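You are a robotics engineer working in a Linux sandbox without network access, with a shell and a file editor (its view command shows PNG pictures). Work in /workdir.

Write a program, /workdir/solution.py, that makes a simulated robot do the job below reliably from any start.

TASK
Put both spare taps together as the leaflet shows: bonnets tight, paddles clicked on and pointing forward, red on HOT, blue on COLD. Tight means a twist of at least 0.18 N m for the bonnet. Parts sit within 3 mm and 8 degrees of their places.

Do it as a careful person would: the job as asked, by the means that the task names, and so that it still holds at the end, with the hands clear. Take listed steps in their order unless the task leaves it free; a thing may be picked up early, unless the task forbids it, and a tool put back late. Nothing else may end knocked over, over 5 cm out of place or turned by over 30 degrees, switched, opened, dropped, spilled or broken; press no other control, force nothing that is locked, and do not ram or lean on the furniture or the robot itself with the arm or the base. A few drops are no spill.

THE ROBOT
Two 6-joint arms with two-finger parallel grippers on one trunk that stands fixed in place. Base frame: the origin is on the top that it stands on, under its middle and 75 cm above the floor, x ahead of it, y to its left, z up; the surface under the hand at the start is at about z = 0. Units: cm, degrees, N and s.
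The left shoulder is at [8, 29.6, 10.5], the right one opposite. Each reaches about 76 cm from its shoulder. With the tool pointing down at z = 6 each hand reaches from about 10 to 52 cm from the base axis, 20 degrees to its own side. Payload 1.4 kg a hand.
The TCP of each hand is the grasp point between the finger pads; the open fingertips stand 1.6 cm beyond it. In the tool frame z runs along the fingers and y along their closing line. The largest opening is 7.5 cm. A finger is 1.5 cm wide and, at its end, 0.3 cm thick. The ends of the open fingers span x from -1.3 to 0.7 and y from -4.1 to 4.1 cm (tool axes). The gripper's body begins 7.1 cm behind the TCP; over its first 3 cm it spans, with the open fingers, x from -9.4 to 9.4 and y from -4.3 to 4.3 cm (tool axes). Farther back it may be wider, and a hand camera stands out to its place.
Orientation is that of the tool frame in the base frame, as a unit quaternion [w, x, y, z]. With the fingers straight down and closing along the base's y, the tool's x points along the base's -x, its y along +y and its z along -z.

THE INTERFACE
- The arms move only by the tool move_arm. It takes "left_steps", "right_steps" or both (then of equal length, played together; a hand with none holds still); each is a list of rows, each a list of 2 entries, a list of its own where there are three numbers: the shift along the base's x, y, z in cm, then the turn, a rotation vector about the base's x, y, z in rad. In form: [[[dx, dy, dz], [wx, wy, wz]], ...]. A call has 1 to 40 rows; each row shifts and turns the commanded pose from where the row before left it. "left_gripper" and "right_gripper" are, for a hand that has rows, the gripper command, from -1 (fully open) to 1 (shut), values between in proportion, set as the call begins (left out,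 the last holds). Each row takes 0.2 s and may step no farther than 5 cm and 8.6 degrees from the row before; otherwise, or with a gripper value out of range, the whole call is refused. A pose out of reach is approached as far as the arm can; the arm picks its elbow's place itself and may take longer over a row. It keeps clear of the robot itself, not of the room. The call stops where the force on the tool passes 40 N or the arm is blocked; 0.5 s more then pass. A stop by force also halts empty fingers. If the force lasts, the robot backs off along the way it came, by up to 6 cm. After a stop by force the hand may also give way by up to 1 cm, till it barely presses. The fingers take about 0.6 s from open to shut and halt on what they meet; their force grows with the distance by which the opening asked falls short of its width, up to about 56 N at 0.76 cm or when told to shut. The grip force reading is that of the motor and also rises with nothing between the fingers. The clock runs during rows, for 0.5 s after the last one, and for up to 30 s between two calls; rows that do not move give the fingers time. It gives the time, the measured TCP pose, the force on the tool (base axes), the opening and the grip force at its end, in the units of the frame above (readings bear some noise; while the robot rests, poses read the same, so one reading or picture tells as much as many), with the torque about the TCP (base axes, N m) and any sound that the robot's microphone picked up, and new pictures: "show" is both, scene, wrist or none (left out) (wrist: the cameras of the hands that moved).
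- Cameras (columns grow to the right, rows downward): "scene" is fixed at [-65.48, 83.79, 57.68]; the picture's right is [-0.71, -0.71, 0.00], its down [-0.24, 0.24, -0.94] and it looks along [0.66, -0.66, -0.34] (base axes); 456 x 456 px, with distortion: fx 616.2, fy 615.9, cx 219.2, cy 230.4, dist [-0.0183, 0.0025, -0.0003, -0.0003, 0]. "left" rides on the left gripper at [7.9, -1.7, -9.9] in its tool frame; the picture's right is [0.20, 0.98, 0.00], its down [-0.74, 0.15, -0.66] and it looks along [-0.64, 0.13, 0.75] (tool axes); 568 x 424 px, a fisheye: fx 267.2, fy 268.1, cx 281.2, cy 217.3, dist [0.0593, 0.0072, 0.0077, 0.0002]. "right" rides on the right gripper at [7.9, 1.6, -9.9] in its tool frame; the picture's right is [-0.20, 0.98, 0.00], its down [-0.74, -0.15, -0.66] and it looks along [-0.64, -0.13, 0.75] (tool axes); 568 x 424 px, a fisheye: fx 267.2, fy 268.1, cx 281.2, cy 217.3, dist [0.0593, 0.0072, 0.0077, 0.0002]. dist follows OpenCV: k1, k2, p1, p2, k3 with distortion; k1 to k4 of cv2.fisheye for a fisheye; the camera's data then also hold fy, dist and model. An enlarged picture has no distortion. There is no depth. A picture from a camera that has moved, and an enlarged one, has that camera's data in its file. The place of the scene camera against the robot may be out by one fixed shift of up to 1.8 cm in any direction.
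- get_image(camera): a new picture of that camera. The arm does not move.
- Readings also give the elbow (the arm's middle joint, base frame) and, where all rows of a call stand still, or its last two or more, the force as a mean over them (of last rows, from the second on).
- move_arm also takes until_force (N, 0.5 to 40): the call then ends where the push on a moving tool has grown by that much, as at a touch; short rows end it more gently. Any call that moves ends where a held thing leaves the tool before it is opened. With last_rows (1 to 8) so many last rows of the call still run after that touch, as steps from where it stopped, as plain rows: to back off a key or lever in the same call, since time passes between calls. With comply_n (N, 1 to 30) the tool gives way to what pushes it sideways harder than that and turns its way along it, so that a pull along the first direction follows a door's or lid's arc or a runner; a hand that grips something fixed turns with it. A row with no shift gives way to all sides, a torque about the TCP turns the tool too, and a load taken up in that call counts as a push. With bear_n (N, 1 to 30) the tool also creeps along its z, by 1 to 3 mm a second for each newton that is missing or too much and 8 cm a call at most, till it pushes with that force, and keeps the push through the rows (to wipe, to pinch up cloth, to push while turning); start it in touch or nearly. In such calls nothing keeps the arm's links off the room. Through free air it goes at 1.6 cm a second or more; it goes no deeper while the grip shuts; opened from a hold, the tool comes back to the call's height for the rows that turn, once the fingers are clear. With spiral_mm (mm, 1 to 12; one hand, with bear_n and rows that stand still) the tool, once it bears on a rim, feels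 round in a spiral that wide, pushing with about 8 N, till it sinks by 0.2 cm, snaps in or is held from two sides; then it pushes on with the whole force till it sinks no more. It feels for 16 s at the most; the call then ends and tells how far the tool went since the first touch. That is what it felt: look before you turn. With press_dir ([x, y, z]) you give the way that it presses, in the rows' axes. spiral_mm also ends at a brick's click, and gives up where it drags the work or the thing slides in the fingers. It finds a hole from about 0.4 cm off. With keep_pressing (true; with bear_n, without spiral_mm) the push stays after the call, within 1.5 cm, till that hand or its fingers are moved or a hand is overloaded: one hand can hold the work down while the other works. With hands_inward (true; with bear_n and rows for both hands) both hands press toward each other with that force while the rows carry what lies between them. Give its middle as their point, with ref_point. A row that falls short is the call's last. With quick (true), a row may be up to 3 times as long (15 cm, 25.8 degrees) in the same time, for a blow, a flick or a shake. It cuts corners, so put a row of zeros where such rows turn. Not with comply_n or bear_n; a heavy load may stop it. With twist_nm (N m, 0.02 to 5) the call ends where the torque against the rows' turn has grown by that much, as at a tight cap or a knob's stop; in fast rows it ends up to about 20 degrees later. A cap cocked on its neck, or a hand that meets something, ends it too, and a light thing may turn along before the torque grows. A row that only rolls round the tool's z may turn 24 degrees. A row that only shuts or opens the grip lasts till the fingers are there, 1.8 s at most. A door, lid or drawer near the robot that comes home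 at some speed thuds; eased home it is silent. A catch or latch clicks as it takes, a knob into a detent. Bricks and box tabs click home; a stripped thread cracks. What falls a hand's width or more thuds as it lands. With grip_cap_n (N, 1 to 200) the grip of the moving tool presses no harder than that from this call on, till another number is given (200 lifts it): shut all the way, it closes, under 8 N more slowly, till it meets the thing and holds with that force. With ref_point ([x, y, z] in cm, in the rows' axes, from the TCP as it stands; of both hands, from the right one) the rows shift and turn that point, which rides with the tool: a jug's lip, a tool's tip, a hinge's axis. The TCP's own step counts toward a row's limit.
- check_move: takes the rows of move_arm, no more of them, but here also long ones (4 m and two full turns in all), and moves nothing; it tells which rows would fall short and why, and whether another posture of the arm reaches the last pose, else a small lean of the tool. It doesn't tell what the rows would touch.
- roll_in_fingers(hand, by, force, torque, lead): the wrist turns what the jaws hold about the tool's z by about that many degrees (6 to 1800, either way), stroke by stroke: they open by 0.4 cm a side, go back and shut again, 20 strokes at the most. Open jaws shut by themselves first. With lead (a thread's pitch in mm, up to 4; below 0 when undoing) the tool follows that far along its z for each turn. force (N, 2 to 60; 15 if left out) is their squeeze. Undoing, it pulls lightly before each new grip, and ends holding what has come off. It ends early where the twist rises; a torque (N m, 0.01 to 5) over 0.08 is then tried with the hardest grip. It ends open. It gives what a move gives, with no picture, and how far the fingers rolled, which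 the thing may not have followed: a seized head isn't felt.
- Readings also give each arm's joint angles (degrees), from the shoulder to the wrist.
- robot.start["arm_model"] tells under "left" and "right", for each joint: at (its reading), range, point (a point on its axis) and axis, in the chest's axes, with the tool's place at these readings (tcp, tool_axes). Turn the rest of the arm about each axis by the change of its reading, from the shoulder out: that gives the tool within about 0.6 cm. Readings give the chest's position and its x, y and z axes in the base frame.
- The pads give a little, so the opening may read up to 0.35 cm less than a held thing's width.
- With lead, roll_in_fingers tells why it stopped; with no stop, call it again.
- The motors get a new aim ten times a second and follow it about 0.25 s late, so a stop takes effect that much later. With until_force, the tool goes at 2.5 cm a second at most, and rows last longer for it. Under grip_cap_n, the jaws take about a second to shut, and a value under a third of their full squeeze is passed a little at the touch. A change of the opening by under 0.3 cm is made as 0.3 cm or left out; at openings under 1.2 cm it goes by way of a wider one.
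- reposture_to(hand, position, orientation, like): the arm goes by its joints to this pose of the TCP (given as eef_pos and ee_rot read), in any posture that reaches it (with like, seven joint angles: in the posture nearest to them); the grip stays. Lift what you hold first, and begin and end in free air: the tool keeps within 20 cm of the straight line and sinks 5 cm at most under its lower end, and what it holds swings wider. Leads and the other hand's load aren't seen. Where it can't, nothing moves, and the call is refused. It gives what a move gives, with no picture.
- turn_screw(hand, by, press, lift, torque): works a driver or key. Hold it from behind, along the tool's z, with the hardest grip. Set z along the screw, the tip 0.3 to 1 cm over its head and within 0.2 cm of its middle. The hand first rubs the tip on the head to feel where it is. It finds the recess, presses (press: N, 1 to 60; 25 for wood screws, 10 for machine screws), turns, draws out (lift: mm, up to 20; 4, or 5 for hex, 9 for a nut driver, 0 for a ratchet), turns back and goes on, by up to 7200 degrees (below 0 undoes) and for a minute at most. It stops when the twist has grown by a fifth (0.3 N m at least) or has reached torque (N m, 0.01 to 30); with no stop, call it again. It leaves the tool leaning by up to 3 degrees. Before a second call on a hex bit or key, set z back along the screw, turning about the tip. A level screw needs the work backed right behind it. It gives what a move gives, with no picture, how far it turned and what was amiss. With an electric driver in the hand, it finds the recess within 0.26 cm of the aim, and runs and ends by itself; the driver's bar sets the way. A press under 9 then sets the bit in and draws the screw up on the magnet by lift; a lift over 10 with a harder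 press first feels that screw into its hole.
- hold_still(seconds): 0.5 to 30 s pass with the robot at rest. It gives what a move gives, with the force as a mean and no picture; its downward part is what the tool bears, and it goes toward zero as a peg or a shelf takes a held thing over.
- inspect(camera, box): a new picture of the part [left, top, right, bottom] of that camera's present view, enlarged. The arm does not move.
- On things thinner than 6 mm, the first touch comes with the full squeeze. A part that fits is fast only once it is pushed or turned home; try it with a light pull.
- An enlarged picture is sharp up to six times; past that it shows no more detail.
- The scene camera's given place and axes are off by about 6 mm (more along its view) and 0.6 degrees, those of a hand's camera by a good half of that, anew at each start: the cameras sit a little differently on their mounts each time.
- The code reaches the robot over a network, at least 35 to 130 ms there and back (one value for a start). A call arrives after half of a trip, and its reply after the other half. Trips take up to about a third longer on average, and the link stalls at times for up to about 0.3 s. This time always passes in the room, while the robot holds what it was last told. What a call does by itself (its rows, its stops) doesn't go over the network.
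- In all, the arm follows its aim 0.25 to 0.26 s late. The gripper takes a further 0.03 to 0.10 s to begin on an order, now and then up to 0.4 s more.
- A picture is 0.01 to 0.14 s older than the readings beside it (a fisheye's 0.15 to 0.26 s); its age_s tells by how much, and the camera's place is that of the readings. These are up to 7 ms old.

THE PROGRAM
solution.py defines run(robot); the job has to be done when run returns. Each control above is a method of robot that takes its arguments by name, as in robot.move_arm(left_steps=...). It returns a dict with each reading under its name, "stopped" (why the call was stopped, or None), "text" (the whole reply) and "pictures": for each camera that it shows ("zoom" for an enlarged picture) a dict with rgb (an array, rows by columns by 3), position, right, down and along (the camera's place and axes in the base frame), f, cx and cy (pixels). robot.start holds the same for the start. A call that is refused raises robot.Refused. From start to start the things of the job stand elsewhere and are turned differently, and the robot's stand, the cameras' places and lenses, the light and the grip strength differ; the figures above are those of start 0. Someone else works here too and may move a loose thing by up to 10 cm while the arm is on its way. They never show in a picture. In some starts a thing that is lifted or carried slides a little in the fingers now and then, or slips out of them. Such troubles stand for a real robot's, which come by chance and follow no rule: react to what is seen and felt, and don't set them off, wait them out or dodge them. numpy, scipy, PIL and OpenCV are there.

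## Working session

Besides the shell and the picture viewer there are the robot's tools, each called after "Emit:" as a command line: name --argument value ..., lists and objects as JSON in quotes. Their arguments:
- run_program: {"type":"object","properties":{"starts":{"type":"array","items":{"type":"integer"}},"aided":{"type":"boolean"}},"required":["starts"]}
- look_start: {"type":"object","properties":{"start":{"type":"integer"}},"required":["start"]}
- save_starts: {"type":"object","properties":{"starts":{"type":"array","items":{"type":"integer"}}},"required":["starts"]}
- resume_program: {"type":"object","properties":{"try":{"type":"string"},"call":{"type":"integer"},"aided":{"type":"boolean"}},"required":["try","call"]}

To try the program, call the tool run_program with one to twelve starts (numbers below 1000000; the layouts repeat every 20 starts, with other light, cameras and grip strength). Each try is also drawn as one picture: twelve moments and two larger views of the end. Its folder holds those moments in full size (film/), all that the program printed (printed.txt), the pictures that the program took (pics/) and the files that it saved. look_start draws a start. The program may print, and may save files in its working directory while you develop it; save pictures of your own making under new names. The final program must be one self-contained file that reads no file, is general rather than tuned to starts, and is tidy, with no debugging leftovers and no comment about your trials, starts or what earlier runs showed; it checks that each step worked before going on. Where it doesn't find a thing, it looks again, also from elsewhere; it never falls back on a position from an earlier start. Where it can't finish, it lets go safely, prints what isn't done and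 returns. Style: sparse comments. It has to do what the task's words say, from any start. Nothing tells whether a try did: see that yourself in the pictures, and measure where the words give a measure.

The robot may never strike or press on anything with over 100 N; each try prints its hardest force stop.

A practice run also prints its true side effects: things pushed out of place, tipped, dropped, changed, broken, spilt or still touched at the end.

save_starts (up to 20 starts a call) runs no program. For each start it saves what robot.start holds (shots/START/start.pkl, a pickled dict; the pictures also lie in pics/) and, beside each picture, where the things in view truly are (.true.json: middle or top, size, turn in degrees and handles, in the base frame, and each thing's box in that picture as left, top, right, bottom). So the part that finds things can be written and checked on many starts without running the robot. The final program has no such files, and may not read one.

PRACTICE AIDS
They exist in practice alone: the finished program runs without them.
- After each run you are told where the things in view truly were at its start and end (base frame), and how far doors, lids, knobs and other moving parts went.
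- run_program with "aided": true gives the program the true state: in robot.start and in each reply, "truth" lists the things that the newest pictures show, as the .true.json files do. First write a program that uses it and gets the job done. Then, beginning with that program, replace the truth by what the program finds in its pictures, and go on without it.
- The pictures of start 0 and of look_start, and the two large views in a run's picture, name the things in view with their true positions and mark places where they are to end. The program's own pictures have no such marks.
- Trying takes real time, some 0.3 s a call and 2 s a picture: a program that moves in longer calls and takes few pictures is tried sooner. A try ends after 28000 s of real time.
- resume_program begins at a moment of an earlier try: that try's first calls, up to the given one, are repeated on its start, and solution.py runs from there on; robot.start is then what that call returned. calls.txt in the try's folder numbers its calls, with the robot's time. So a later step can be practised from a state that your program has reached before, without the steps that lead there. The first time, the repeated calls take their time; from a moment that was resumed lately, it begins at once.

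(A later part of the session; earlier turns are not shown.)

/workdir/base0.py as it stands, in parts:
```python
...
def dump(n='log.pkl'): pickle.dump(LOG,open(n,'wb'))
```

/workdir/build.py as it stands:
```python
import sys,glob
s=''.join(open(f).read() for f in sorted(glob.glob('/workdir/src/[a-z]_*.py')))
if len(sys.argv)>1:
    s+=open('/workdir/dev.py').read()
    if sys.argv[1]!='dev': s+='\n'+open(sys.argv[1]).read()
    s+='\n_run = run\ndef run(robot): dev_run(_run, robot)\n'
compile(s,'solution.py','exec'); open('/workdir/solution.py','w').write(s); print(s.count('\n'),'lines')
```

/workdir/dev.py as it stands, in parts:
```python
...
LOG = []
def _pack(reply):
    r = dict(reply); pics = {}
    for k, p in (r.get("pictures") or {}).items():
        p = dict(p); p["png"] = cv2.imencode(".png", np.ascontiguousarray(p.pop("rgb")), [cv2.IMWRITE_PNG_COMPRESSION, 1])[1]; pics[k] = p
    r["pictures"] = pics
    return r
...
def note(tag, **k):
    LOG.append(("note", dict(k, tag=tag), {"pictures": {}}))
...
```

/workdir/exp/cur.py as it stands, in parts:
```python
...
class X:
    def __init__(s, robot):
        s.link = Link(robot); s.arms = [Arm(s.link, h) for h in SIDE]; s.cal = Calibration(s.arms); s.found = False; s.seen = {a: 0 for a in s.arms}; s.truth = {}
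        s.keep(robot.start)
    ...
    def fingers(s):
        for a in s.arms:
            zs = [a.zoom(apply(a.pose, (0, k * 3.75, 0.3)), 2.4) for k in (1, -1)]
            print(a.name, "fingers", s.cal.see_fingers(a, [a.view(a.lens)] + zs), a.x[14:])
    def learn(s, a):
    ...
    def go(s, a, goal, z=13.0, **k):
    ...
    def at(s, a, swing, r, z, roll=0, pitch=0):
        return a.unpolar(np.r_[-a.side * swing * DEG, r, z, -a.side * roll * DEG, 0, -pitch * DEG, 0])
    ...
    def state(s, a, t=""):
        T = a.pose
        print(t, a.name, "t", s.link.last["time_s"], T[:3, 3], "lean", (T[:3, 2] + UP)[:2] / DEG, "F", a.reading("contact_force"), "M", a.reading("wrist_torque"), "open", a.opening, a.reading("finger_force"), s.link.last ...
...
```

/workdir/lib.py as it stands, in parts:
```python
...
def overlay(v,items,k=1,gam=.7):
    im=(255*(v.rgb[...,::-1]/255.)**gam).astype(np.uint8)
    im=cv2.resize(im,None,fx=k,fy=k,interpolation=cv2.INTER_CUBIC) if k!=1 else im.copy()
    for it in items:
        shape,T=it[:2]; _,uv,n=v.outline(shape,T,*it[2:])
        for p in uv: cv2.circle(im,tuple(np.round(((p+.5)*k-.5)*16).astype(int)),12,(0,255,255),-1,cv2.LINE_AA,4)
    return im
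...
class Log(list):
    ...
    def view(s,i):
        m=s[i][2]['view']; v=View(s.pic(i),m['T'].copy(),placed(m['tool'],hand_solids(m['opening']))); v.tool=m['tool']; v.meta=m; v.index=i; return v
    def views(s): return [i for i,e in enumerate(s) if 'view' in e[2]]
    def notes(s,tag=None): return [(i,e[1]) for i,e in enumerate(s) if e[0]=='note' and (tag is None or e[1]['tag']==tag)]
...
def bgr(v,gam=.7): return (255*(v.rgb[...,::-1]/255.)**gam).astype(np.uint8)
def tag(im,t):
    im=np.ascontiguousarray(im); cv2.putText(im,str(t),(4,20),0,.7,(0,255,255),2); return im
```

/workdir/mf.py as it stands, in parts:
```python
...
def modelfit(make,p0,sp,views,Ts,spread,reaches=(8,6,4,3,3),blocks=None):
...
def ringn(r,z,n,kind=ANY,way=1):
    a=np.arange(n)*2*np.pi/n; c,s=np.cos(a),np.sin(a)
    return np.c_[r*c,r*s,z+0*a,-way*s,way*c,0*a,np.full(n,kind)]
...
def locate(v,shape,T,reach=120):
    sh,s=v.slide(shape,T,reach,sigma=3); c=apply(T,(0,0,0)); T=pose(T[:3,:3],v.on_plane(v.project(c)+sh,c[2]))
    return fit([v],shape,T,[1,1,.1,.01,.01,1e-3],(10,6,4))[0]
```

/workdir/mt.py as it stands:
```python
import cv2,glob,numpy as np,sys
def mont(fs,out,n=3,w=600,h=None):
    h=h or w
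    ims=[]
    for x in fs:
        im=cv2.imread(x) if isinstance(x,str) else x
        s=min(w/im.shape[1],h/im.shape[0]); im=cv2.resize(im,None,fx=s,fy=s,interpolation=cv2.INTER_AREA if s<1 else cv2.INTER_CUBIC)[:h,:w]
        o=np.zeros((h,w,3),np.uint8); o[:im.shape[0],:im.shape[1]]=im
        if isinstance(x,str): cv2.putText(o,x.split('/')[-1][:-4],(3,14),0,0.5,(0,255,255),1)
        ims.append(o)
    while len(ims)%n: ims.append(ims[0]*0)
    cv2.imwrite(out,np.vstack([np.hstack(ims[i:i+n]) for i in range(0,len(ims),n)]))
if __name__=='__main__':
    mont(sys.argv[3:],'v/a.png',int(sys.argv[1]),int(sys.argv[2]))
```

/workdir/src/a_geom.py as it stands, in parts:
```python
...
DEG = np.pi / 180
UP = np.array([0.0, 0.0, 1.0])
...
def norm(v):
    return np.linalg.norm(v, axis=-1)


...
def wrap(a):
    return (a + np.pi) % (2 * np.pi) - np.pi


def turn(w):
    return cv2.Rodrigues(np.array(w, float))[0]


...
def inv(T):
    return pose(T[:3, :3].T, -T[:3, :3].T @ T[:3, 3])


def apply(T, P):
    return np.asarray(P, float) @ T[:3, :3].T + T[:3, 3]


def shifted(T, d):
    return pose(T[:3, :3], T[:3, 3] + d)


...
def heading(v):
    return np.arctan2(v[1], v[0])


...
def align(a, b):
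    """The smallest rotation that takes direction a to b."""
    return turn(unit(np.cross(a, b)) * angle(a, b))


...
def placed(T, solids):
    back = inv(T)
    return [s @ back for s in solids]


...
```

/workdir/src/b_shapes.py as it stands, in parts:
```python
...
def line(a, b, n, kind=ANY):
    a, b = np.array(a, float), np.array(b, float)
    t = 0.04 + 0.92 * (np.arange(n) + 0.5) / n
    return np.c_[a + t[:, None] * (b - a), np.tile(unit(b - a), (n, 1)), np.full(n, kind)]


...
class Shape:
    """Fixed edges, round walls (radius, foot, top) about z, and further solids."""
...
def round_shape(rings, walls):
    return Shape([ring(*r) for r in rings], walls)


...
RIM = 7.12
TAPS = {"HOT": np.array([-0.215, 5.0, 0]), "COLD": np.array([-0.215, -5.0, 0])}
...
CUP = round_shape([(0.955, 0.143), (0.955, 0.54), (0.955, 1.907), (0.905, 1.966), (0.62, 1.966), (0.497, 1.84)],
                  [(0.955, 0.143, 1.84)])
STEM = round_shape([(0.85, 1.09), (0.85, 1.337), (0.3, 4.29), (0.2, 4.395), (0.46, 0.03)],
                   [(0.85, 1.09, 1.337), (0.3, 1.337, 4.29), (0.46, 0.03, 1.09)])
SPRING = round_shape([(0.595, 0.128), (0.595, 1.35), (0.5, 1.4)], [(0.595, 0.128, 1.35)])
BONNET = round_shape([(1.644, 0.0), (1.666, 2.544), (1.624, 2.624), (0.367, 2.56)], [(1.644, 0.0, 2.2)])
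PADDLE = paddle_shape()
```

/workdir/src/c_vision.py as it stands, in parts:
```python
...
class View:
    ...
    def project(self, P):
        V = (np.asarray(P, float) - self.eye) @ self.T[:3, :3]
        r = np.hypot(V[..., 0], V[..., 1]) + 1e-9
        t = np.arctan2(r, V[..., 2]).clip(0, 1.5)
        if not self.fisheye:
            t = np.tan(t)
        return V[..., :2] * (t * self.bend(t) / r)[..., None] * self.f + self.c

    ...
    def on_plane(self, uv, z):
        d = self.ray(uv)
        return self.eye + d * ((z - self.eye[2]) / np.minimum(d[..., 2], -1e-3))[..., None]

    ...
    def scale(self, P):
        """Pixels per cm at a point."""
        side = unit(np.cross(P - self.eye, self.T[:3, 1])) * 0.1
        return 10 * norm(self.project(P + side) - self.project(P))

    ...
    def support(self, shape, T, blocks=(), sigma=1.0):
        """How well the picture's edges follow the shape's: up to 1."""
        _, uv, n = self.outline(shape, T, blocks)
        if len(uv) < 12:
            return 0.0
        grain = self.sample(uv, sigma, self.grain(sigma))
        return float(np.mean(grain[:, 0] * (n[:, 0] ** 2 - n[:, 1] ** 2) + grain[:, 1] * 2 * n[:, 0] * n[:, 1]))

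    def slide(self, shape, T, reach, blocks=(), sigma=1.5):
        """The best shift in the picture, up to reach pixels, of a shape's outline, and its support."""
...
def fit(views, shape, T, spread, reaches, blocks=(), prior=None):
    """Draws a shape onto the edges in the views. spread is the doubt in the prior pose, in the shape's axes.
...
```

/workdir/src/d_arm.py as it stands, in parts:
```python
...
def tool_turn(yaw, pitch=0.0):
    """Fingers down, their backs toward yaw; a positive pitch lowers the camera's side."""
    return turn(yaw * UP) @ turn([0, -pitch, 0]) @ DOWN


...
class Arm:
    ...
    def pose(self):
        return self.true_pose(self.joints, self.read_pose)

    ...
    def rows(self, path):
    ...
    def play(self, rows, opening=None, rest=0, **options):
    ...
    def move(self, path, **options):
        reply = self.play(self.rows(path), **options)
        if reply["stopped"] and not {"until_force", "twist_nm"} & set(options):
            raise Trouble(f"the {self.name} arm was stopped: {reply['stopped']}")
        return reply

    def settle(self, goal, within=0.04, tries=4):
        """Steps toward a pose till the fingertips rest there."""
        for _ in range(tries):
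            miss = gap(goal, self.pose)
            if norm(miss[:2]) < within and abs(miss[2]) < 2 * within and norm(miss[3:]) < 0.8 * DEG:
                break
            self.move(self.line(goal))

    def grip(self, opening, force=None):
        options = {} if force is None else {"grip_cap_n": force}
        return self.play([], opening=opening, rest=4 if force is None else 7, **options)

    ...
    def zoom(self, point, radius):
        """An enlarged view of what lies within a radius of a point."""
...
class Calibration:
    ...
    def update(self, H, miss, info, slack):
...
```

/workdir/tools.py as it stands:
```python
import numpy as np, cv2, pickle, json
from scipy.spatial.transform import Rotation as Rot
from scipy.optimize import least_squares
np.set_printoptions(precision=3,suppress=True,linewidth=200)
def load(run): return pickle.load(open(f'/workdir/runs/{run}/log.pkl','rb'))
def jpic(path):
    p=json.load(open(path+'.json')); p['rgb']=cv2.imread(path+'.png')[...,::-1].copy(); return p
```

```bash
cd /workdir; cut -c1-150 runs/009_start24/printed.txt | head -14; python3 - <<'EOF'
import pickle,collections
o=pickle.load(open('runs/009_start24/check.pkl','rb'))
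texts=collections.Counter()
tab=collections.defaultdict(str)
for r,roll,p,t in o:
    s=t if isinstance(t,str) else t['text']
    texts[s[:230]]+=1
    tab[(p,roll)]+=' ik' if s=='ik' else '  .' if s.startswith('every') else '  X'
for k in sorted(tab): print(k,'\t',tab[k])
for k,v in texts.most_common(6): print(v,k)
EOF
rm -f v/a.png; python3 - <<'EOF'
import os; os.chdir('/workdir')
import sys; sys.path.insert(0,'.')
from lib import *
L=Log('009'); ii=[i for i in L.views() if L[i][0]=='inspect'][4:]; print(ii)
mont([tag(bgr(L.view(i)),i) for i in (ii[0],ii[3],ii[6])],'v/a.png',3,568)
EOF
```

```text
left fingers 0.9750055167847247 [ 0.243 -0.315  0.151 -0.002  0.    -0.    -0.052  0.014 -0.033  0.     0.     0.   ]
right fingers 0.6975051011988131 [ 0.126  0.035 -0.457 -0.001  0.004  0.003 -0.052 -0.014 -0.033  0.    -0.     0.   ]
right holder 0.94 [-12.7     2.713   0.057] [ 0.277  3.696 -0.886] [29.022 -7.581 -0.017]
right holder 0.89 [-1.126 -4.464  1.051] [ 0.412  0.459 -0.078] [28.672 -7.535 -0.005]
right holder 0.91 [-1.113  1.762 -0.702] [ 0.217  0.269 -0.255] [28.861 -7.577 -0.02 ]
right holder 0.89 [-2.195 -0.355  0.762] [ 0.293  0.074 -0.135] [28.54  -7.582 -0.006]
right holder 0.9 [0.945 0.454 0.832] [ 0.196  0.183 -0.323] [28.623 -7.612 -0.014]
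right holder 0.93 [ 0.987 -2.488  0.951] [0.113 0.368 0.161] [28.871 -7.569 -0.021]
right holder 0.87 [ 0.293 -1.236 -0.585] [0.254 0.164 0.201] [28.894 -7.584 -0.023]
right holder 0.9 [-1.621 -0.188 -0.813] [ 0.055  0.181 -0.144] [28.79  -7.586 -0.019]
right holder 0.92 [-0.914  0.29  -0.358] [-0.091 -0.023 -0.037] [28.636 -7.618 -0.016]
right holder 0.92 [-0.74  -0.152 -0.761] [-0.044  0.111  0.156] [28.548 -7.608 -0.01 ]
right holder 0.9 [-0.07  -0.92   0.208] [ 0.006 -0.041 -0.02 ] [28.462 -7.605 -0.005]
(8, 0, 0, {'stopped': None, 'text': "right hand would fall short: row 2, 3 (row 2: the arm would meet the robot's body; short by 5.6 cm and 0.0 degree
(-20, -110) 	   X  X  X  X  .  .
(-20, -90) 	   X  X  X  .  .  .
(-20, -60) 	   X  X  .  .  .  .
(-20, -30) 	   X  .  .  .  .  .
(-20, 0) 	   X  X  X  .  .  .
(-20, 30) 	   X  X  X  X  .  .
(-20, 60) 	   X  X  .  .  .  .
(-20, 90) 	   X  X  X  X  .  .
(0, -110) 	  ik  X  X  X  .  .
(0, -90) 	  ik  X  X  .  .  .
(0, -60) 	   X  X  X  .  .  .
(0, -30) 	   X  X  .  .  .  .
(0, 0) 	   X  X  X  X  X  .
(0, 30) 	   X  X  X  X  X  .
(0, 60) 	   X  X  X  .  .  .
(0, 90) 	  ik  X  X  .  .  .
(15, -110) 	  ik  X  X  X  .  .
(15, -90) 	  ik  X  X  .  .  .
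(15, -60) 	  ik  X  X  .  .  .
(15, -30) 	  ik  X  X  .  .  .
(15, 0) 	  ik  X  X  X  X  X
(15, 30) 	  ik  X  X  X  X  X
(15, 60) 	  ik  X  X  .  .  .
(15, 90) 	  ik  X  X  .  .  .
62 every row is in reach
11 ik
3 right hand would fall short: row 2, 3 (row 2: the arm would meet the robot's body; short by 2.8 cm and 0.0 degrees; no clear posture reaches the last pose from here)
2 right hand would fall short: row 2, 3 (row 2: the arm would meet the robot's body; short by 5.6 cm and 0.0 degrees; no clear posture reaches the last pose from here)
2 right hand would fall short: row 2, 3 (row 2: the arm would meet the robot's body; short by 3.0 cm and 0.0 degrees; no clear posture reaches the last pose from here)
1 right hand would fall short: row 2, 3 (row 2: the arm would meet the robot's body; short by 2.1 cm and 0.0 degrees; no clear posture reaches the last pose from here; it does with the tool turned by [-26.0, 13.0, 6.0] degrees about
[17, 21, 25, 29, 33, 37, 41]
```

View /workdir/v/a.png

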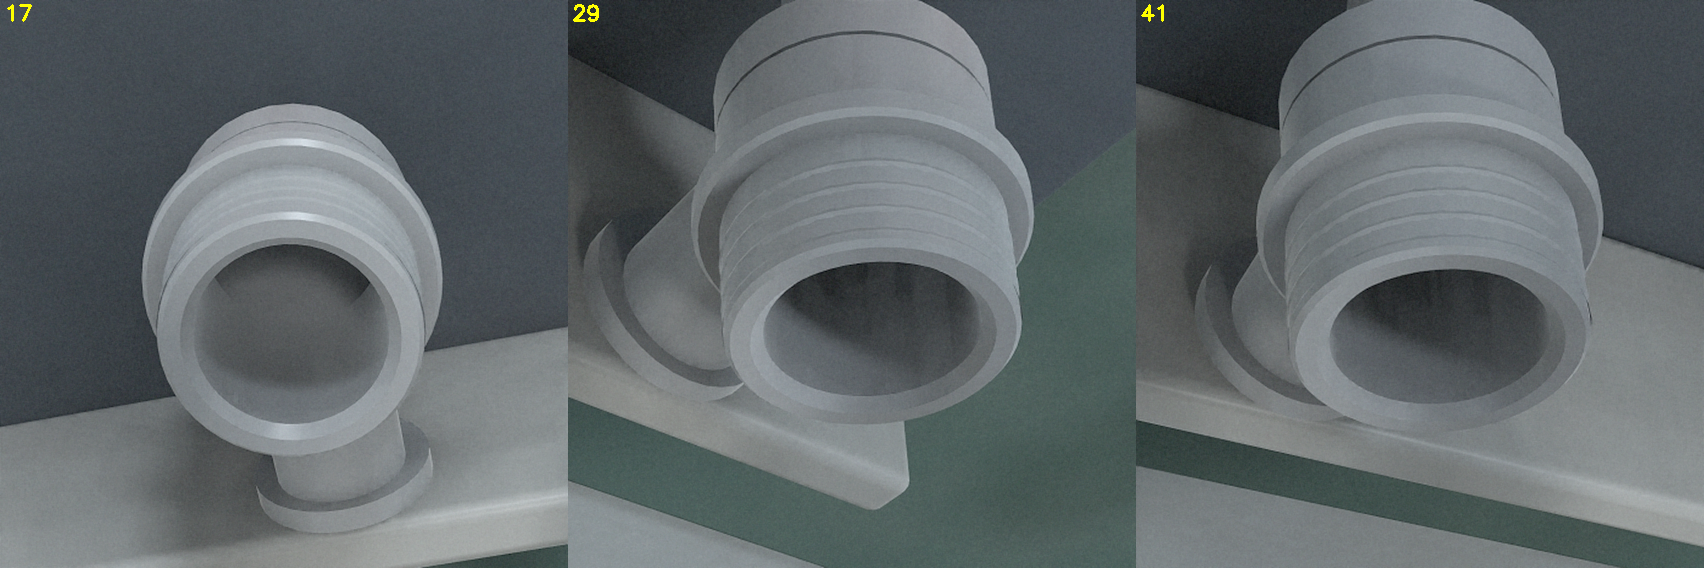

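```bash
cd /workdir; cat > t9.py <<'EOF'
from mf import *
A,B,C=Log('008_start1'),Log('008_start4'),Log('009')
def tap(p): return Shape([ringn(p[0],p[1],50),ringn(p[2],p[3],56),ringn(p[4],p[3],60),ringn(p[5],p[6],60),ringn(p[7],p[8],70),ringn(p[9],p[10],70),ringn(p[9],p[11],70),ringn(p[12],p[13],60),ringn(p[12],p[14],60)],[(p[5],p[8],p[1]),(p[9],p[11],p[10]),(p[12],p[14],p[11])])
p0=np.array([.99,7.0,1.13,7.12,1.27,1.35,7.03,1.58,6.05,1.65,5.98,5.75,1.4,4.6,4.05])
vs=[];Ts=[]
for (i,n) in C.notes('tap'):
    v=C.view(i+3); vs.append(v); Ts.append(locate(v,Shape([ringn(.99,7.0,50),ringn(1.35,7.03,60)]),pose(p=n['at']-7.12*UP),60))
p,Ts=modelfit(tap,p0,np.array([.05,.1,.1,.01]+[.15]*11),vs,Ts,np.array([1,1,.07,.005,.005,1e-3]),(14,10,8,6,4,3,3))
ims=[overlay(v,[(tap(p),T)]) for v,T in list(zip(vs,Ts))[::3][:2]]
def bon(p): return Shape([ringn(p[0],p[1],70),ringn(p[2],p[3],70),ringn(p[4],p[5],70),ringn(p[6],p[7],24),ringn(p[8],p[5],26),ringn(p[9],p[10],70)],[(p[0],p[1],2.1),(p[2],2.1,p[3])])
p0=np.array([1.68,0.05,1.66,2.53,1.6,2.6,.36,2.53,.42,1.68,2.25]); vs=[];Ts=[]
for L,ii in((A,(115,118,121,127)),(B,(117,120,123))):
    c=[n['at'] for _,n in L.notes() if n['kind']=='bonnet'][0]
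    for i in ii:
        v=L.view(i); vs.append(v); Ts.append(locate(v,bon(p0),pose(p=c+.08*UP)))
p,Ts=modelfit(bon,p0,np.array([.1,.05,.1,.1,.1,.01,.1,.1,.1,.1,.1]),vs,Ts,np.array([1,1,.04,.004,.004,1e-3]),(10,8,6,4,3,3))
ims+=[overlay(v,[(bon(p),T)]) for v,T in list(zip(vs,Ts))[:1]]
mont(ims,'v/a.png',3,568)
EOF
rm -f v/a.png; time python3 t9.py
```

```text
params [0.991 7.002 1.114 7.122 1.296 1.348 7.07  1.544 5.926 1.597 5.876 5.675 1.346 4.234 4.234] median resid [0.129 0.142 0.151 0.191 0.154 0.136 0.178]
    [28.561 -2.595  0.095] [-0.137 -0.011]
    [28.714 -2.396  0.11 ] [ 0.054 -0.357]
    [28.77  -2.559  0.083] [ 0.205 -0.351]
    [28.639 -2.592  0.063] [-0.08  -0.226]
    [ 28.347 -12.596   0.072] [-0.032  0.04 ]
    [ 28.307 -12.606   0.03 ] [0.122 0.243]
    [ 28.165 -12.54    0.097] [-0.08  -0.033]
params [1.67  0.041 1.674 2.541 1.625 2.601 0.369 2.566 0.363 1.708 2.453] median resid [0.352 0.301 0.357 0.339 0.378 0.313 0.392]
    [29.711 16.669  0.879] [-0.196 -0.398]
    [29.746 16.761  0.873] [0.015 0.345]
    [29.765 16.788  0.866] [-0.337  0.001]
    [29.731 16.752  0.835] [-0.166  0.079]
    [ 29.655 -22.585   0.764] [-0.407 -0.198]
    [ 29.664 -22.488   0.822] [-0.565  0.239]
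    [ 29.58  -22.446   0.791] [-0.354  0.149]
real	0m29.584s
user	0m42.161s
sys	0m0.359s
```

```bash
cd /workdir; head -12 runs/009_start24/calls.txt | cut -c1-160; tail -2 runs/009_start24/calls.txt | cut -c1-160
python3 - <<'EOF'
s=open('src/b_shapes.py').read()
s=s.replace("BONNET = round_shape([(1.644, 0.0), (1.666, 2.544), (1.624, 2.624), (0.367, 2.56)], [(1.644, 0.0, 2.2)])",
"BONNET = round_shape([(1.69, 0.02), (1.695, 2.55), (1.645, 2.61), (0.373, 2.575)], [(1.69, 0.02, 2.55)])")
s+='''TAP = round_shape([(0.991, 7.0), (1.114, RIM), (1.296, RIM), (1.348, 7.07), (1.544, 5.926), (1.597, 5.876),
                   (1.597, 5.675), (1.346, 4.234)], [(1.348, 5.926, 7.0), (1.597, 5.675, 5.876), (1.346, 4.234, 5.675)])
'''
open('src/b_shapes.py','w').write(s)
EOF
cat >> exp/common.py <<'EOF'
    def save(s, name):
        st = dict(x=[a.x for a in s.arms], held=[a.held for a in s.arms], P=s.cal.P, place=s.cal.place, last={k: v for k, v in s.link.last.items() if k != "pictures"}, start=s.start, truth=s.truth, mem=s.mem)
        pickle.dump(st, open(name + ".pkl", "wb")); print("checkpoint", name, "time", s.link.last["time_s"], "calls", sum(e[0] not in ("note", "start") for e in LOG))
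    @classmethod
    def load(cls, robot, path):
        st = pickle.load(open(path, "rb"))
        class R: start = st["start"]
        s = cls(R); s.link.robot = robot; s.link.last.update(st["last"]); s.cal.P, s.cal.place = st["P"], st["place"]; s.truth = st["truth"]; s.mem = st["mem"]
        for a, x, h in zip(s.arms, st["x"], st["held"]): a.x, a.held = x, h; s.seen[a] = 5
        s.found = True; LOG.append(("start", {}, _pack(st["start"])))
        return s
    def place_fit(s, v, shape, T, reach, spread, blocks=()):
        c = apply(T, shape.fixed[:, :3].mean(0)); k = v.scale(c)
        sh, _ = v.slide(shape, T, reach * k, blocks, sigma=2.5)
        T1 = shifted(T, v.on_plane(v.project(c) + sh, c[2]) - c)
        T1, info = fit([v], shape, T1, spread, (8, 6, 4, 3, 3), blocks)
        return T1, v.support(shape, T1, blocks, 1.5)
    def pick(s, a, kind, shape, near, zg, force, op, yaw=None):
        t = min(s.truth[kind], key=lambda t: norm(np.array(t["centre"])[:2] - near)); c = np.array(t["centre"]); c[2] = t["foot_top_z"][0]
        T = pose(p=c)
        if "paddle" in kind: T = pose(turn((t["yaw"] - 90) * DEG * UP), c) @ pose(p=(-2.05, 0, 0)); yaw = wrap(heading(T[:3, 0]) + np.pi)
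        yaw = heading(c - a.base) if yaw is None else yaw
        mid = shape.fixed[:, :3].mean(0); rad = norm(shape.fixed[:, :3] - mid).max() + 1.0; note("part", kind=kind, at=T.copy())
        for h in (9, 3.0, 0):
            G = pose(tool_turn(yaw), T[:3, 3] + (zg + h) * UP); G[2, 3] = c[2] + zg + h
            if h == 9: s.go(a, G, opening=op); s.learn(a)
            else: a.move(a.line(G)); a.settle(G)
            v = a.zoom(apply(T, mid), rad); T, sup = s.place_fit(v, shape, pose(T[:3, :3], (*T[:2, 3], c[2])), 1.0, [1, 1, 0.3, .01, .01, .1 if "paddle" in kind else 1e-3])
            print(kind, h, T[:3, 3], round(sup, 2), "in hand", (inv(a.pose) @ T)[:3, 3])
        a.grip(0, force); s.state(a, "grip"); a.held = inv(a.pose) @ T; a.move(a.line(shifted(a.pose, 4 * UP)))
        v = a.zoom(apply(a.pose @ a.held, mid), rad); T, sup = s.place_fit(v, shape, a.pose @ a.held, 0.5, [1, 1, 0.3, .05, .05, .1 if "paddle" in kind else 1e-3])
        a.held = inv(a.pose) @ T; print("   held", a.held[:3, 3], a.held[:2, 2] / DEG, round(sup, 2))
    def aim(s, a, shape, name, z, yaw, blocks=(), hs=(3.0, 0.4, 0.4, 0.4), tap=None):
        """bring the held part's origin to height z+h over the tap's axis"""
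        tap = s.cal.holder @ pose(p=TAPS[name]) if tap is None else tap; mid = shape.fixed[:, :3].mean(0)
        for i, h in enumerate(hs):
            R = align(tool_turn(yaw) @ a.held[:3, 2], UP) @ tool_turn(yaw); G = pose(R, tap[:3, 3] + (z + h) * UP - R @ a.held[:3, 3])
            if i == 0: s.go(a, G, z=max(13, G[2, 3])); s.learn(a); tap = s.cal.holder @ pose(p=TAPS[name])
            else: a.move(a.line(G)); a.settle(G)
            T = a.pose @ a.held; lo, hi = apply(tap, (0, 0, 5.8)), apply(T, mid * [1, 1, 2])
            v = a.zoom((lo + hi) / 2, norm(hi - lo) * 0.36 + 1.4)
            T, s1 = s.place_fit(v, shape, T, 0.15, [.3, .3, 0.2, .03, .03, .1 if shape is PADDLE else 1e-3]); a.held = inv(a.pose) @ T
            if shape is not PADDLE or i == 0:
                tap, s2 = s.place_fit(v, TAP, tap, 0.4, [.5, .5, 0.1, .004, .004, 1e-3], placed(T, shape.solids) + placed(tap, blocks))
            off = T[:3, 3] - tap[:3, 3]; print("   aim", h, "off", off, "lean", T[:2, 2] / DEG, "held", a.held[:3, 3], "tap", tap[:3, 3], round(s1, 2), round(s2, 2))
            if i and norm(off[:2]) < 0.035: break
        return tap
    def do(s, a, t, rows, **k):
        r = a.play(rows, **k); s.state(a, t)
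        extra = [l for l in r["text"].split("\n") if not l.startswith(("left_", "right_", "time_s", "chest"))]
        if a.held is not None: print("      part at", (a.pose @ a.held)[:3, 3])
        if extra: print("      ", " | ".join(extra)[:500])
        return r
EOF
sed -i 's/s.truth = {}$/s.truth = {}; s.start = robot.start; s.mem = {}/' exp/common.py
cat > exp/e3_.py <<'EOF'
def run(robot):
    x = X(robot); x.fingers(); a = x.arms[1]
    x.go(x.arms[0], x.at(x.arms[0], 0, 20, 14))
    for c in ((10, 21, 16.5), (45, 21, 16.5), (30, 24, 14, 40), (55, 25, 14, -45), (10, 22, 12, 40)):
        x.go(a, x.at(a, *c)); x.learn(a)
    x.pick(a, "seal cup", CUP, (25.9, -23.4), 2.75, 10, 4.0, yaw=-30 * DEG)
    tap = x.aim(a, CUP, "HOT", RIM, 45 * DEG); x.mem["tap"] = tap; x.save("cup")
    for k in range(5):
        x.do(a, "down", a.rows(a.line(shifted(a.pose, -0.28 * UP))), rest=3)
    a.zoom(apply(tap, (0, 0, 7.5)), 2.2)
    x.do(a, "open", [], opening=3.2, rest=5); a.held = None
    x.do(a, "up", a.rows(a.line(shifted(a.pose, 2 * UP)))); a.zoom(apply(tap, (0, 0, 7.0)), 2.2)
    x.save("cupin")
EOF
cat exp/common.py exp/e3_.py > exp/cur.py; python3 build.py exp/cur.py
```

```text
1 0.2 s inspect
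2 0.3 s inspect
3 0.7 s inspect
4 0.8 s inspect
5 2.7 s move_arm
6 4.7 s move_arm
7 4.8 s get_image
8 7.2 s move_arm
9 7.2 s get_image
10 9.1 s move_arm
11 9.2 s get_image
12 12.4 s move_arm
167 57.2 s check_move
168 57.3 s check_move
871 lines
```

Emit:
run_program --starts '[24]' --aided true

```text
start 24: the program ran to its end; ended at 55 s after 53 calls; force stops 0; side effects: none; picture: runs/010_start24/film.png
truly, at the start (base frame, cm): seal cup middle [18.0, 3.0, 1.5], turned 77.0 degrees; valve stem middle [18.3, 25.9, 2.2], turned 88.0 degrees; spring middle [16.9, 14.2, 1.2], turned -64.0 degrees; seal cup middle [25.9, -23.4, 1.5], turned 179.0 degrees; valve stem middle [19.3, -14.5, 2.7], turned 178.0 degrees; spring middle [22.0, -29.0, 1.2], turned -23.0 degrees; bonnet middle [30.9, 9.9, 1.8], turned -85.0 degrees; red paddle middle [32.0, -32.1, 1.3], turned -175.0 degrees; bonnet middle [30.0, -23.0, 1.8], turned -90.0 degrees; blue paddle middle [29.7, 21.7, 1.2], turned -113.0 degrees; leaflet middle [55.6, -30.6, 13.3], turned -99.0 degrees; blue cold water paddle middle [45.0, 24.8, 20.0], turned to -0.0 degrees (shut 0.0, open 20.0); drip tray grille middle [48.2, 30.2, 2.8], turned -92.0 degrees; drip tray middle [48.2, 30.2, 1.9], turned -92.0 degrees; tap holder middle [28.5, -8.0, 3.8], turned -90.0 degrees; tap kit board middle [28.5, -8.0, 0.7], turned -90.0 degrees
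truly, at the end (base frame, cm): seal cup middle [18.0, 3.0, 1.5], turned 77.0 degrees; valve stem middle [18.3, 25.9, 2.2], turned 88.0 degrees; spring middle [16.9, 14.2, 1.2], turned -64.0 degrees; seal cup middle [28.3, -3.0, 5.7], turned -106.0 degrees; valve stem middle [19.3, -14.5, 2.7], turned 178.0 degrees; spring middle [22.0, -29.0, 1.2], turned -23.0 degrees; bonnet middle [30.9, 9.9, 1.8], turned -85.0 degrees; red paddle middle [32.0, -32.1, 1.3], turned -175.0 degrees; bonnet middle [29.9, -23.0, 1.8], turned -83.0 degrees; blue paddle middle [29.7, 21.7, 1.1], turned -113.0 degrees; tap holder middle [28.5, -8.0, 3.8], turned -90.0 degrees; tap kit board middle [28.5, -8.0, 0.7], turned -90.0 degrees; blue cold water paddle middle [45.0, 24.8, 20.0], turned to -0.0 degrees (shut 0.0, open 20.0); red hot water paddle middle [45.4, 35.1, 20.0], turned to -0.0 degrees (shut 0.0, open 20.0); drip tray grille middle [48.2, 30.2, 2.8], turned -92.0 degrees; drip tray middle [48.2, 30.2, 1.9], turned -92.0 degrees
truly, parts that move: blue cold water paddle turns from 0 (shut) to 20 (open) degrees: -0 at the start, -0 to -0 on the way, -0 at the end; red hot water paddle turns from 0 (shut) to 20 (open) degrees: -0 at the start, -0 to -0 on the way, -0 at the end
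  -0.144  5.668]
seal cup 0 [ 25.739 -22.994   0.599] 0.89 in hand [0.034 0.02  2.677]
grip right t 31.1 [ 25.749 -22.613   3.289] lean [-0.477  1.236] F [-0.2, 1.4, 1.7] M [0.01, -0.05, 0.04] open 1.5 6.5 None
   held [-0.265 -0.097  2.712] [2.487 0.024] 0.44
right holder 0.88 [ 0.12  -1.336  0.346] [0.179 0.002 0.079] [28.801 -7.618 -0.023]
   aim 3.0 off [-0.006  0.038 10.007] lean [ 1.736 -1.584] held [-0.262  0.129  2.725] tap [28.659 -2.524  0.111] 0.47 0.89
   aim 0.4 off [-0.132  0.114  7.493] lean [ 0.439 -0.464] held [-0.228  0.155  2.679] tap [28.754 -2.657  0.162] 0.44 0.86
   aim 0.4 off [ 0.022 -0.046  7.59 ] lean [0.125 0.518] held [-0.174  0.171  2.62 ] tap [28.667 -2.613  0.13 ] 0.44 0.86
   aim 0.4 off [ 0.011 -0.026  7.487] lean [ 0.04  -0.044] held [-0.176  0.169  2.616] tap [28.665 -2.613  0.137] 0.44 0.86
checkpoint cup time 45.1 calls 44
down right t 46.8 [28.539 -2.689 10.018] lean [ 0.9   -3.191] F [1.0, 1.3, -0.3] M [-0.01, 0.0, 0.0] open 1.5 6.4 None
      part at [28.584 -2.591  7.393]
       right joints allow a turn about the tool's z of: [110.0, -130.0]
down right t 48.2 [28.592 -2.723  9.718] lean [ 0.896 -3.186] F [1.1, 0.9, 0.8] M [0.0, 0.0, 0.02] open 1.5 6.3 None
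      part at [28.637 -2.624  7.093]
       right joints allow a turn about the tool's z of: [110.0, -130.0]
down right t 49.6 [28.586 -2.676  9.584] lean [ 0.849 -3.08 ] F [0.6, 1.2, 0.2] M [-0.01, 0.03, -0.01] open 1.5 6.4 None
      part at [28.63  -2.573  6.96 ]
       right joints allow a turn about the tool's z of: [110.0, -130.0]
down right t 51.0 [28.643 -2.692  9.314] lean [ 0.914 -2.93 ] F [0.1, 0.5, 0.0] M [-0.02, 0.04, -0.01] open 1.5 6.0 None
      part at [28.69  -2.581  6.69 ]
       right joints allow a turn about the tool's z of: [110.0, -130.0]
down right t 52.4 [28.582 -2.696  8.898] lean [ 0.964 -3.032] F [1.8, 1.8, 0.0] M [0.01, 0.01, -0.03] open 1.5 6.0 None
      part at [28.631 -2.591  6.273]
       right joints allow a turn about the tool's z of: [110.0, -130.0]
open right t 54.3 [28.681 -2.646  8.993] lean [ 1.021 -2.885] F [-0.9, -0.8, 0.6] M [0.01, -0.01, -0.02] open 3.2 0.2 None
      part at [28.733 -2.534  6.369]
       right joints allow a turn about the tool's z of: [110.0, -130.0]
up right t 55.3 [28.68  -2.712 10.989] lean [ 0.898 -2.934] F [0.2, -0.2, 0.4] M [0.01, -0.01, -0.01] open 3.2 0.0 None
       right joints allow a turn about the tool's z of: [110.0, -130.0]
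checkpoint cupin time 55.3 calls 53
real 150 cpu 4 calls 55
```

```bash
cd /workdir; cut -c1-150 runs/010_start24/printed.txt | sed -n 8,14p; rm -f v/a.png; cat > shz.py <<'EOF'
from lib import *
import sys
# shz.py RUN NCOL WIDTH python-slice-or-list over zoom views
L=Log(sys.argv[1]); ii=[i for i in L.views() if L[i][0]=='inspect']; sel=[]
for a in sys.argv[4:]:
    r=eval(f'ii[{a}]'); sel+=r if isinstance(r,list) else [r]
print(sel); mont([tag(bgr(L.view(i)),i) for i in sel],'v/a.png',int(sys.argv[2]),int(sys.argv[3]))
EOF
python3 shz.py 010 3 450 6:9 -3:
```

```text
right holder 0.92 [-0.171  0.862 -1.094] [-0.438  0.231 -0.157] [28.864 -7.628 -0.027]
seal cup 9 [ 26.008 -23.013   0.505] 0.86 in hand [ 0.027  0.408 11.902]
seal cup 3.0 [ 25.801 -23.005   0.569] 0.86 in hand [ 0.22  -0.144  5.668]
seal cup 0 [ 25.739 -22.994   0.599] 0.89 in hand [0.034 0.02  2.677]
grip right t 31.1 [ 25.749 -22.613   3.289] lean [-0.477  1.236] F [-0.2, 1.4, 1.7] M [0.01, -0.05, 0.04] open 1.5 6.5 None
   held [-0.265 -0.097  2.712] [2.487 0.024] 0.44
right holder 0.88 [ 0.12  -1.336  0.346] [0.179 0.002 0.079] [28.801 -7.618 -0.023]
[28, 31, 34, 45, 51, 54]
```

View /workdir/v/a.png

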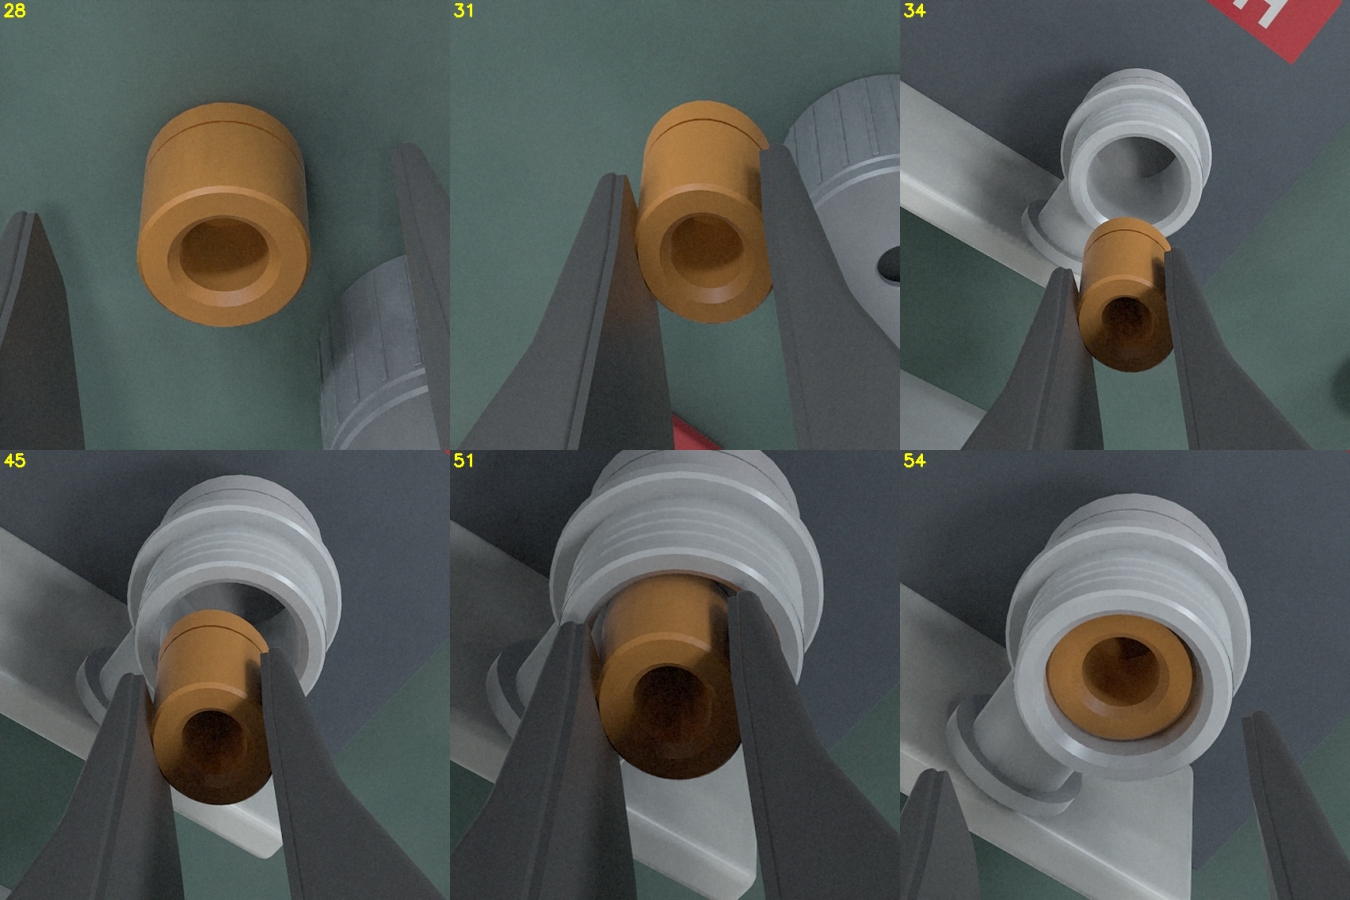

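```bash
cd /workdir; python3 - <<'EOF'
s=open('exp/common.py').read()
s=s.replace('''("left_", "right_", "time_s", "chest")''','''("left_", "right_", "time_s", "chest", "right joints", "left joints")''')
open('exp/common.py','w').write(s)
EOF
cat > exp/e4_.py <<'EOF'
def run(robot):
    x = X.load(robot, "/workdir/runs/010_start24/cupin.pkl"); a = x.arms[1]
    x.pick(a, "valve stem", STEM, (19.3, -14.5), 4.3, 15, 3.5, yaw=-20 * DEG)
    tap = x.aim(a, STEM, "HOT", RIM - 0.4, 45 * DEG, hs=(3, .7, .7, .7))
    x.do(a, "down", a.rows(a.line(shifted(a.pose, -1.4 * UP))), until_force=4)
    x.do(a, "down", a.rows(a.line(shifted(a.pose, -1.0 * UP))), until_force=4)
    a.zoom(apply(tap, (0, 0, 7.8)), 2.2)
    x.do(a, "open", [], opening=3.2, rest=5); a.held = None
    x.do(a, "up", a.rows(a.line(shifted(a.pose, 2.5 * UP)))); a.zoom(apply(tap, (0, 0, 7.8)), 2.2)
    x.save("stemin")
    x.pick(a, "spring", SPRING, (22, -29), 2.15, 8, 3.5, yaw=-20 * DEG)
    tap = x.aim(a, SPRING, "HOT", 10.0, 45 * DEG, blocks=placed(pose(p=(0, 0, 5.6)), STEM.solids), hs=(1.5, .3, .3, .3))
    x.do(a, "down", a.rows(a.line(shifted(a.pose, -2.9 * UP))), until_force=4)
    a.zoom(apply(tap, (0, 0, 7.8)), 2.2)
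    x.do(a, "open", [], opening=3.2, rest=5); a.held = None
    x.do(a, "up", a.rows(a.line(shifted(a.pose, 3.5 * UP)))); a.zoom(apply(tap, (0, 0, 7.8)), 2.2)
    x.save("springin")
    x.pick(a, "bonnet", BONNET, (30, -23), 2.5, 25, 5.0, yaw=10 * DEG)
    tap = x.aim(a, BONNET, "HOT", 10.0, 110 * DEG, blocks=placed(pose(p=(0, 0, 5.6)), STEM.solids), hs=(1.0, -1.6, -1.6, -1.6))
    x.mem["tap"] = tap; x.save("bonnet")
EOF
cat exp/common.py exp/e4_.py > exp/cur.py; python3 build.py exp/cur.py
```

```text
878 lines
```

Emit:
resume_program --try "010_start24" --call 53 --aided true

```text
start 24: the program ran to its end; ended at 157 s after 101 calls; force stops 0; side effects: taps bonnet cold is still touched; picture: runs/011_start24/film.png
truly, at the start (base frame, cm): seal cup middle [18.0, 3.0, 1.5], turned 77.0 degrees; valve stem middle [18.3, 25.9, 2.2], turned 88.0 degrees; spring middle [16.9, 14.2, 1.2], turned -64.0 degrees; seal cup middle [25.9, -23.4, 1.5], turned 179.0 degrees; valve stem middle [19.3, -14.5, 2.7], turned 178.0 degrees; spring middle [22.0, -29.0, 1.2], turned -23.0 degrees; bonnet middle [30.9, 9.9, 1.8], turned -85.0 degrees; red paddle middle [32.0, -32.1, 1.3], turned -175.0 degrees; bonnet middle [30.0, -23.0, 1.8], turned -90.0 degrees; blue paddle middle [29.7, 21.7, 1.2], turned -113.0 degrees; leaflet middle [55.6, -30.6, 13.3], turned -99.0 degrees; blue cold water paddle middle [45.0, 24.8, 20.0], turned to -0.0 degrees (shut 0.0, open 20.0); drip tray grille middle [48.2, 30.2, 2.8], turned -92.0 degrees; drip tray middle [48.2, 30.2, 1.9], turned -92.0 degrees; tap holder middle [28.5, -8.0, 3.8], turned -90.0 degrees; tap kit board middle [28.5, -8.0, 0.7], turned -90.0 degrees
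truly, at the end (base frame, cm): seal cup middle [18.0, 3.0, 1.5], turned 77.0 degrees; valve stem middle [18.3, 25.9, 2.2], turned 88.0 degrees; spring middle [16.9, 14.2, 1.2], turned -64.0 degrees; seal cup middle [28.3, -3.0, 5.7], turned -106.0 degrees; valve stem middle [28.3, -3.0, 7.7], turned -118.0 degrees; bonnet middle [30.9, 9.9, 1.8], turned -85.0 degrees; red paddle middle [32.0, -32.1, 1.3], turned -175.0 degrees; bonnet middle [28.3, -3.0, 9.6], turned 18.0 degrees; blue paddle middle [29.7, 21.7, 1.1], turned -113.0 degrees; tap holder middle [28.5, -8.0, 3.8], turned -90.0 degrees; tap kit board middle [28.5, -8.0, 0.7], turned -90.0 degrees; blue cold water paddle middle [45.0, 24.8, 20.0], turned to -0.0 degrees (shut 0.0, open 20.0); red hot water paddle middle [45.4, 35.1, 20.0], turned to -0.0 degrees (shut 0.0, open 20.0); drip tray grille middle [48.2, 30.2, 2.8], turned -92.0 degrees; drip tray middle [48.2, 30.2, 1.9], turned -92.0 degrees; grey and yellow cloth middle [57.3, 2.3, 1.1], its own corners [[49.1, 9.0, 0.3], [44.2, 9.5, 0.3], [55.0, 12.8, 0.3], [48.2, 5.5, 0.8]], 32% lying open
truly, parts that move: blue cold water paddle turns from 0 (shut) to 20 (open) degrees: -0 at the start, -0 to -0 on the way, -0 at the end; red hot water paddle turns from 0 (shut) to 20 (open) degrees: -0 at the start, -0 to -0 on the way, -0 at the end
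0.697] F [-1.7, -0.3, -0.8] M [0.0, -0.03, 0.0] open 3.2 0.1 None
checkpoint stemin time 93.2 calls 39
right holder 0.92 [-0.381 -0.464  0.301] [-0.43   0.14  -0.108] [28.81  -7.623 -0.025]
spring 9 [ 22.039 -28.456   0.287] 0.72 in hand [ 0.13   0.537 11.523]
spring 3.0 [ 21.85  -28.389   0.424] 0.59 in hand [ 0.209 -0.007  5.257]
spring 0 [ 21.589 -28.307   0.338] 0.61 in hand [-0.027  0.059  2.426]
grip right t 111.5 [ 21.914 -27.627   2.756] lean [0.404 2.733] F [0.6, -0.5, 25.8] M [0.16, 0.16, 0.01] open 1.16 9.2 None
   held [-0.193 -0.416  2.248] [0.307 3.813] -0.09
right holder 0.89 [ 0.915 -0.199  0.075] [ 0.301  0.011 -0.054] [28.802 -7.627 -0.025]
   aim 1.5 off [-0.121 -0.242 11.469] lean [0.266 0.412] held [-0.211 -0.354  2.207] tap [28.667 -2.579  0.093] 0.02 0.86
   aim 0.3 off [-0.251  0.047 10.19 ] lean [-0.008 -0.29 ] held [-0.265 -0.174  2.304] tap [28.666 -2.516  0.106] 0.42 0.86
   aim 0.3 off [-0.222  0.285 10.212] lean [0.966 0.364] held [-0.316 -0.031  2.385] tap [28.806 -2.649  0.108] 0.54 0.84
   aim 0.3 off [-0.039 -0.042 10.167] lean [1.136 1.18 ] held [-0.343 -0.033  2.431] tap [28.838 -2.635  0.135] 0.55 0.86
down right t 127.4 [28.633 -2.952  9.874] lean [-0.965  2.907] F [1.2, 0.5, 0.4] M [-0.02, 0.01, 0.02] open 1.16 9.8 None
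      part at [28.859 -2.609  7.453]
open right t 129.3 [28.717 -2.97   9.904] lean [-0.908  3.064] F [-0.7, -0.9, -0.2] M [0.0, 0.0, 0.0] open 3.16 0.1 None
      part at [28.946 -2.621  7.484]
up right t 130.5 [28.6   -3.099 13.154] lean [-1.089  2.85 ] F [0.3, 0.6, 0.6] M [0.04, -0.02, 0.01] open 3.16 0.0 None
checkpoint springin time 130.5 calls 76
right holder 0.94 [-0.697  0.03  -0.695] [-0.338  0.026 -0.103] [28.765 -7.643 -0.026]
bonnet 9 [ 29.846 -22.721   0.587] 0.87 in hand [ 0.248  0.134 11.607]
bonnet 3.0 [ 29.715 -22.7     0.646] 0.84 in hand [0.22  0.066 5.431]
bonnet 0 [ 29.737 -22.618   0.692] 0.85 in hand [-0.002  0.098  2.299]
grip right t 146.6 [ 29.747 -22.716   3.001] lean [0.041 0.165] F [0.3, 0.0, -0.5] M [0.04, 0.0, 0.0] open 3.28 24.7 None
   held [ 0.02  -0.022  2.283] [0.349 0.615] 0.86
right holder 0.93 [-0.23  -0.45   0.396] [ 0.25   0.225 -0.275] [28.705 -7.648 -0.023]
   aim 1.0 off [-0.056  0.124 11.164] lean [ 0.127 -0.397] held [ 0.017 -0.012  2.281] tap [28.541 -2.642  0.068] 0.66 0.77
   aim -1.6 off [0.009 0.001 8.321] lean [0.189 0.188] held [ 0.017 -0.009  2.285] tap [28.546 -2.676  0.092] 0.68 0.78
checkpoint bonnet time 156.7 calls 101
real 260 cpu 7 calls 105
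```

```bash
cd /workdir; cut -c1-170 runs/011_start24/printed.txt | sed -n 1,24p; tail -1 runs/011_start24/calls.txt; rm -f v/a.png; python3 shz.py 011 4 400 3 5 8:10 12:14 15 18:20 -3:
```

```text
right holder 0.92 [0.511 0.013 0.152] [-0.075  0.005 -0.362] [28.818 -7.616 -0.024]
valve stem 9 [ 19.635 -13.924   0.603] 0.87 in hand [ 0.003  0.676 13.198]
valve stem 3.0 [ 19.486 -13.962   0.692] 0.88 in hand [ 0.118 -0.132  7.218]
valve stem 0 [ 19.429 -13.952   0.697] 0.88 in hand [ 0.063 -0.063  4.119]
grip right t 73.4 [ 19.513 -13.97    4.804] lean [-0.018 -0.065] F [0.2, -0.1, 0.1] M [0.05, -0.01, 0.01] open 0.5 18.7 None
   held [ 0.054 -0.015  4.079] [1.402 0.367] 0.81
right holder 0.89 [ 0.515 -0.236  0.016] [ 0.282 -0.052  0.007] [28.798 -7.622 -0.024]
   aim 3 off [ 0.05  -0.255  9.767] lean [-0.044 -0.232] held [ 0.054 -0.017  4.069] tap [28.696 -2.53   0.097] 0.66 0.91
   aim 0.7 off [-0.024  0.097  7.367] lean [0.061 0.053] held [ 0.059 -0.016  4.061] tap [28.73  -2.606  0.109] 0.81 0.86
   aim 0.7 off [-0.018  0.076  7.357] lean [0.179 0.128] held [ 0.053 -0.02   4.074] tap [28.749 -2.663  0.156] 0.78 0.87
   aim 0.7 off [-0.015 -0.075  7.489] lean [-0.059  0.036] held [ 0.051 -0.019  4.072] tap [28.709 -2.584  0.121] 0.72 0.85
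down right t 89.0 [28.89  -2.444 10.281] lean [-1.345 -0.772] F [-0.5, 0.0, -0.2] M [-0.03, 0.02, -0.01] open 0.5 18.5 None
      part at [28.772 -2.549  6.212]
down right t 90.2 [28.872 -2.543  9.772] lean [-1.23  -0.729] F [-1.0, -0.7, -0.4] M [-0.03, -0.03, -0.01] open 0.5 19.2 stopped in row 1 (right hand): the force on the t
      part at [28.762 -2.645  5.702]
       stopped in row 1 (right hand): the force on the tool changed by as much as was asked; the commanded pose now lies on the row's line, as far along as the tool got
open right t 92.1 [28.879 -2.542  9.781] lean [-1.236 -0.725] F [0.1, -0.6, 0.4] M [0.0, 0.03, 0.0] open 3.2 0.2 None
      part at [28.768 -2.643  5.711]
up right t 93.2 [28.857 -2.579 12.163] lean [-1.139 -0.697] F [-1.7, -0.3, -0.8] M [0.0, -0.03, 0.0] open 3.2 0.1 None
checkpoint stemin time 93.2 calls 39
right holder 0.92 [-0.381 -0.464  0.301] [-0.43   0.14  -0.108] [28.81  -7.623 -0.025]
spring 9 [ 22.039 -28.456   0.287] 0.72 in hand [ 0.13   0.537 11.523]
spring 3.0 [ 21.85  -28.389   0.424] 0.59 in hand [ 0.209 -0.007  5.257]
spring 0 [ 21.589 -28.307   0.338] 0.61 in hand [-0.027  0.059  2.426]
154 156.8 s inspect
[19, 26, 37, 40, 56, 59, 68, 75, 78, 97, 100, 104]
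```

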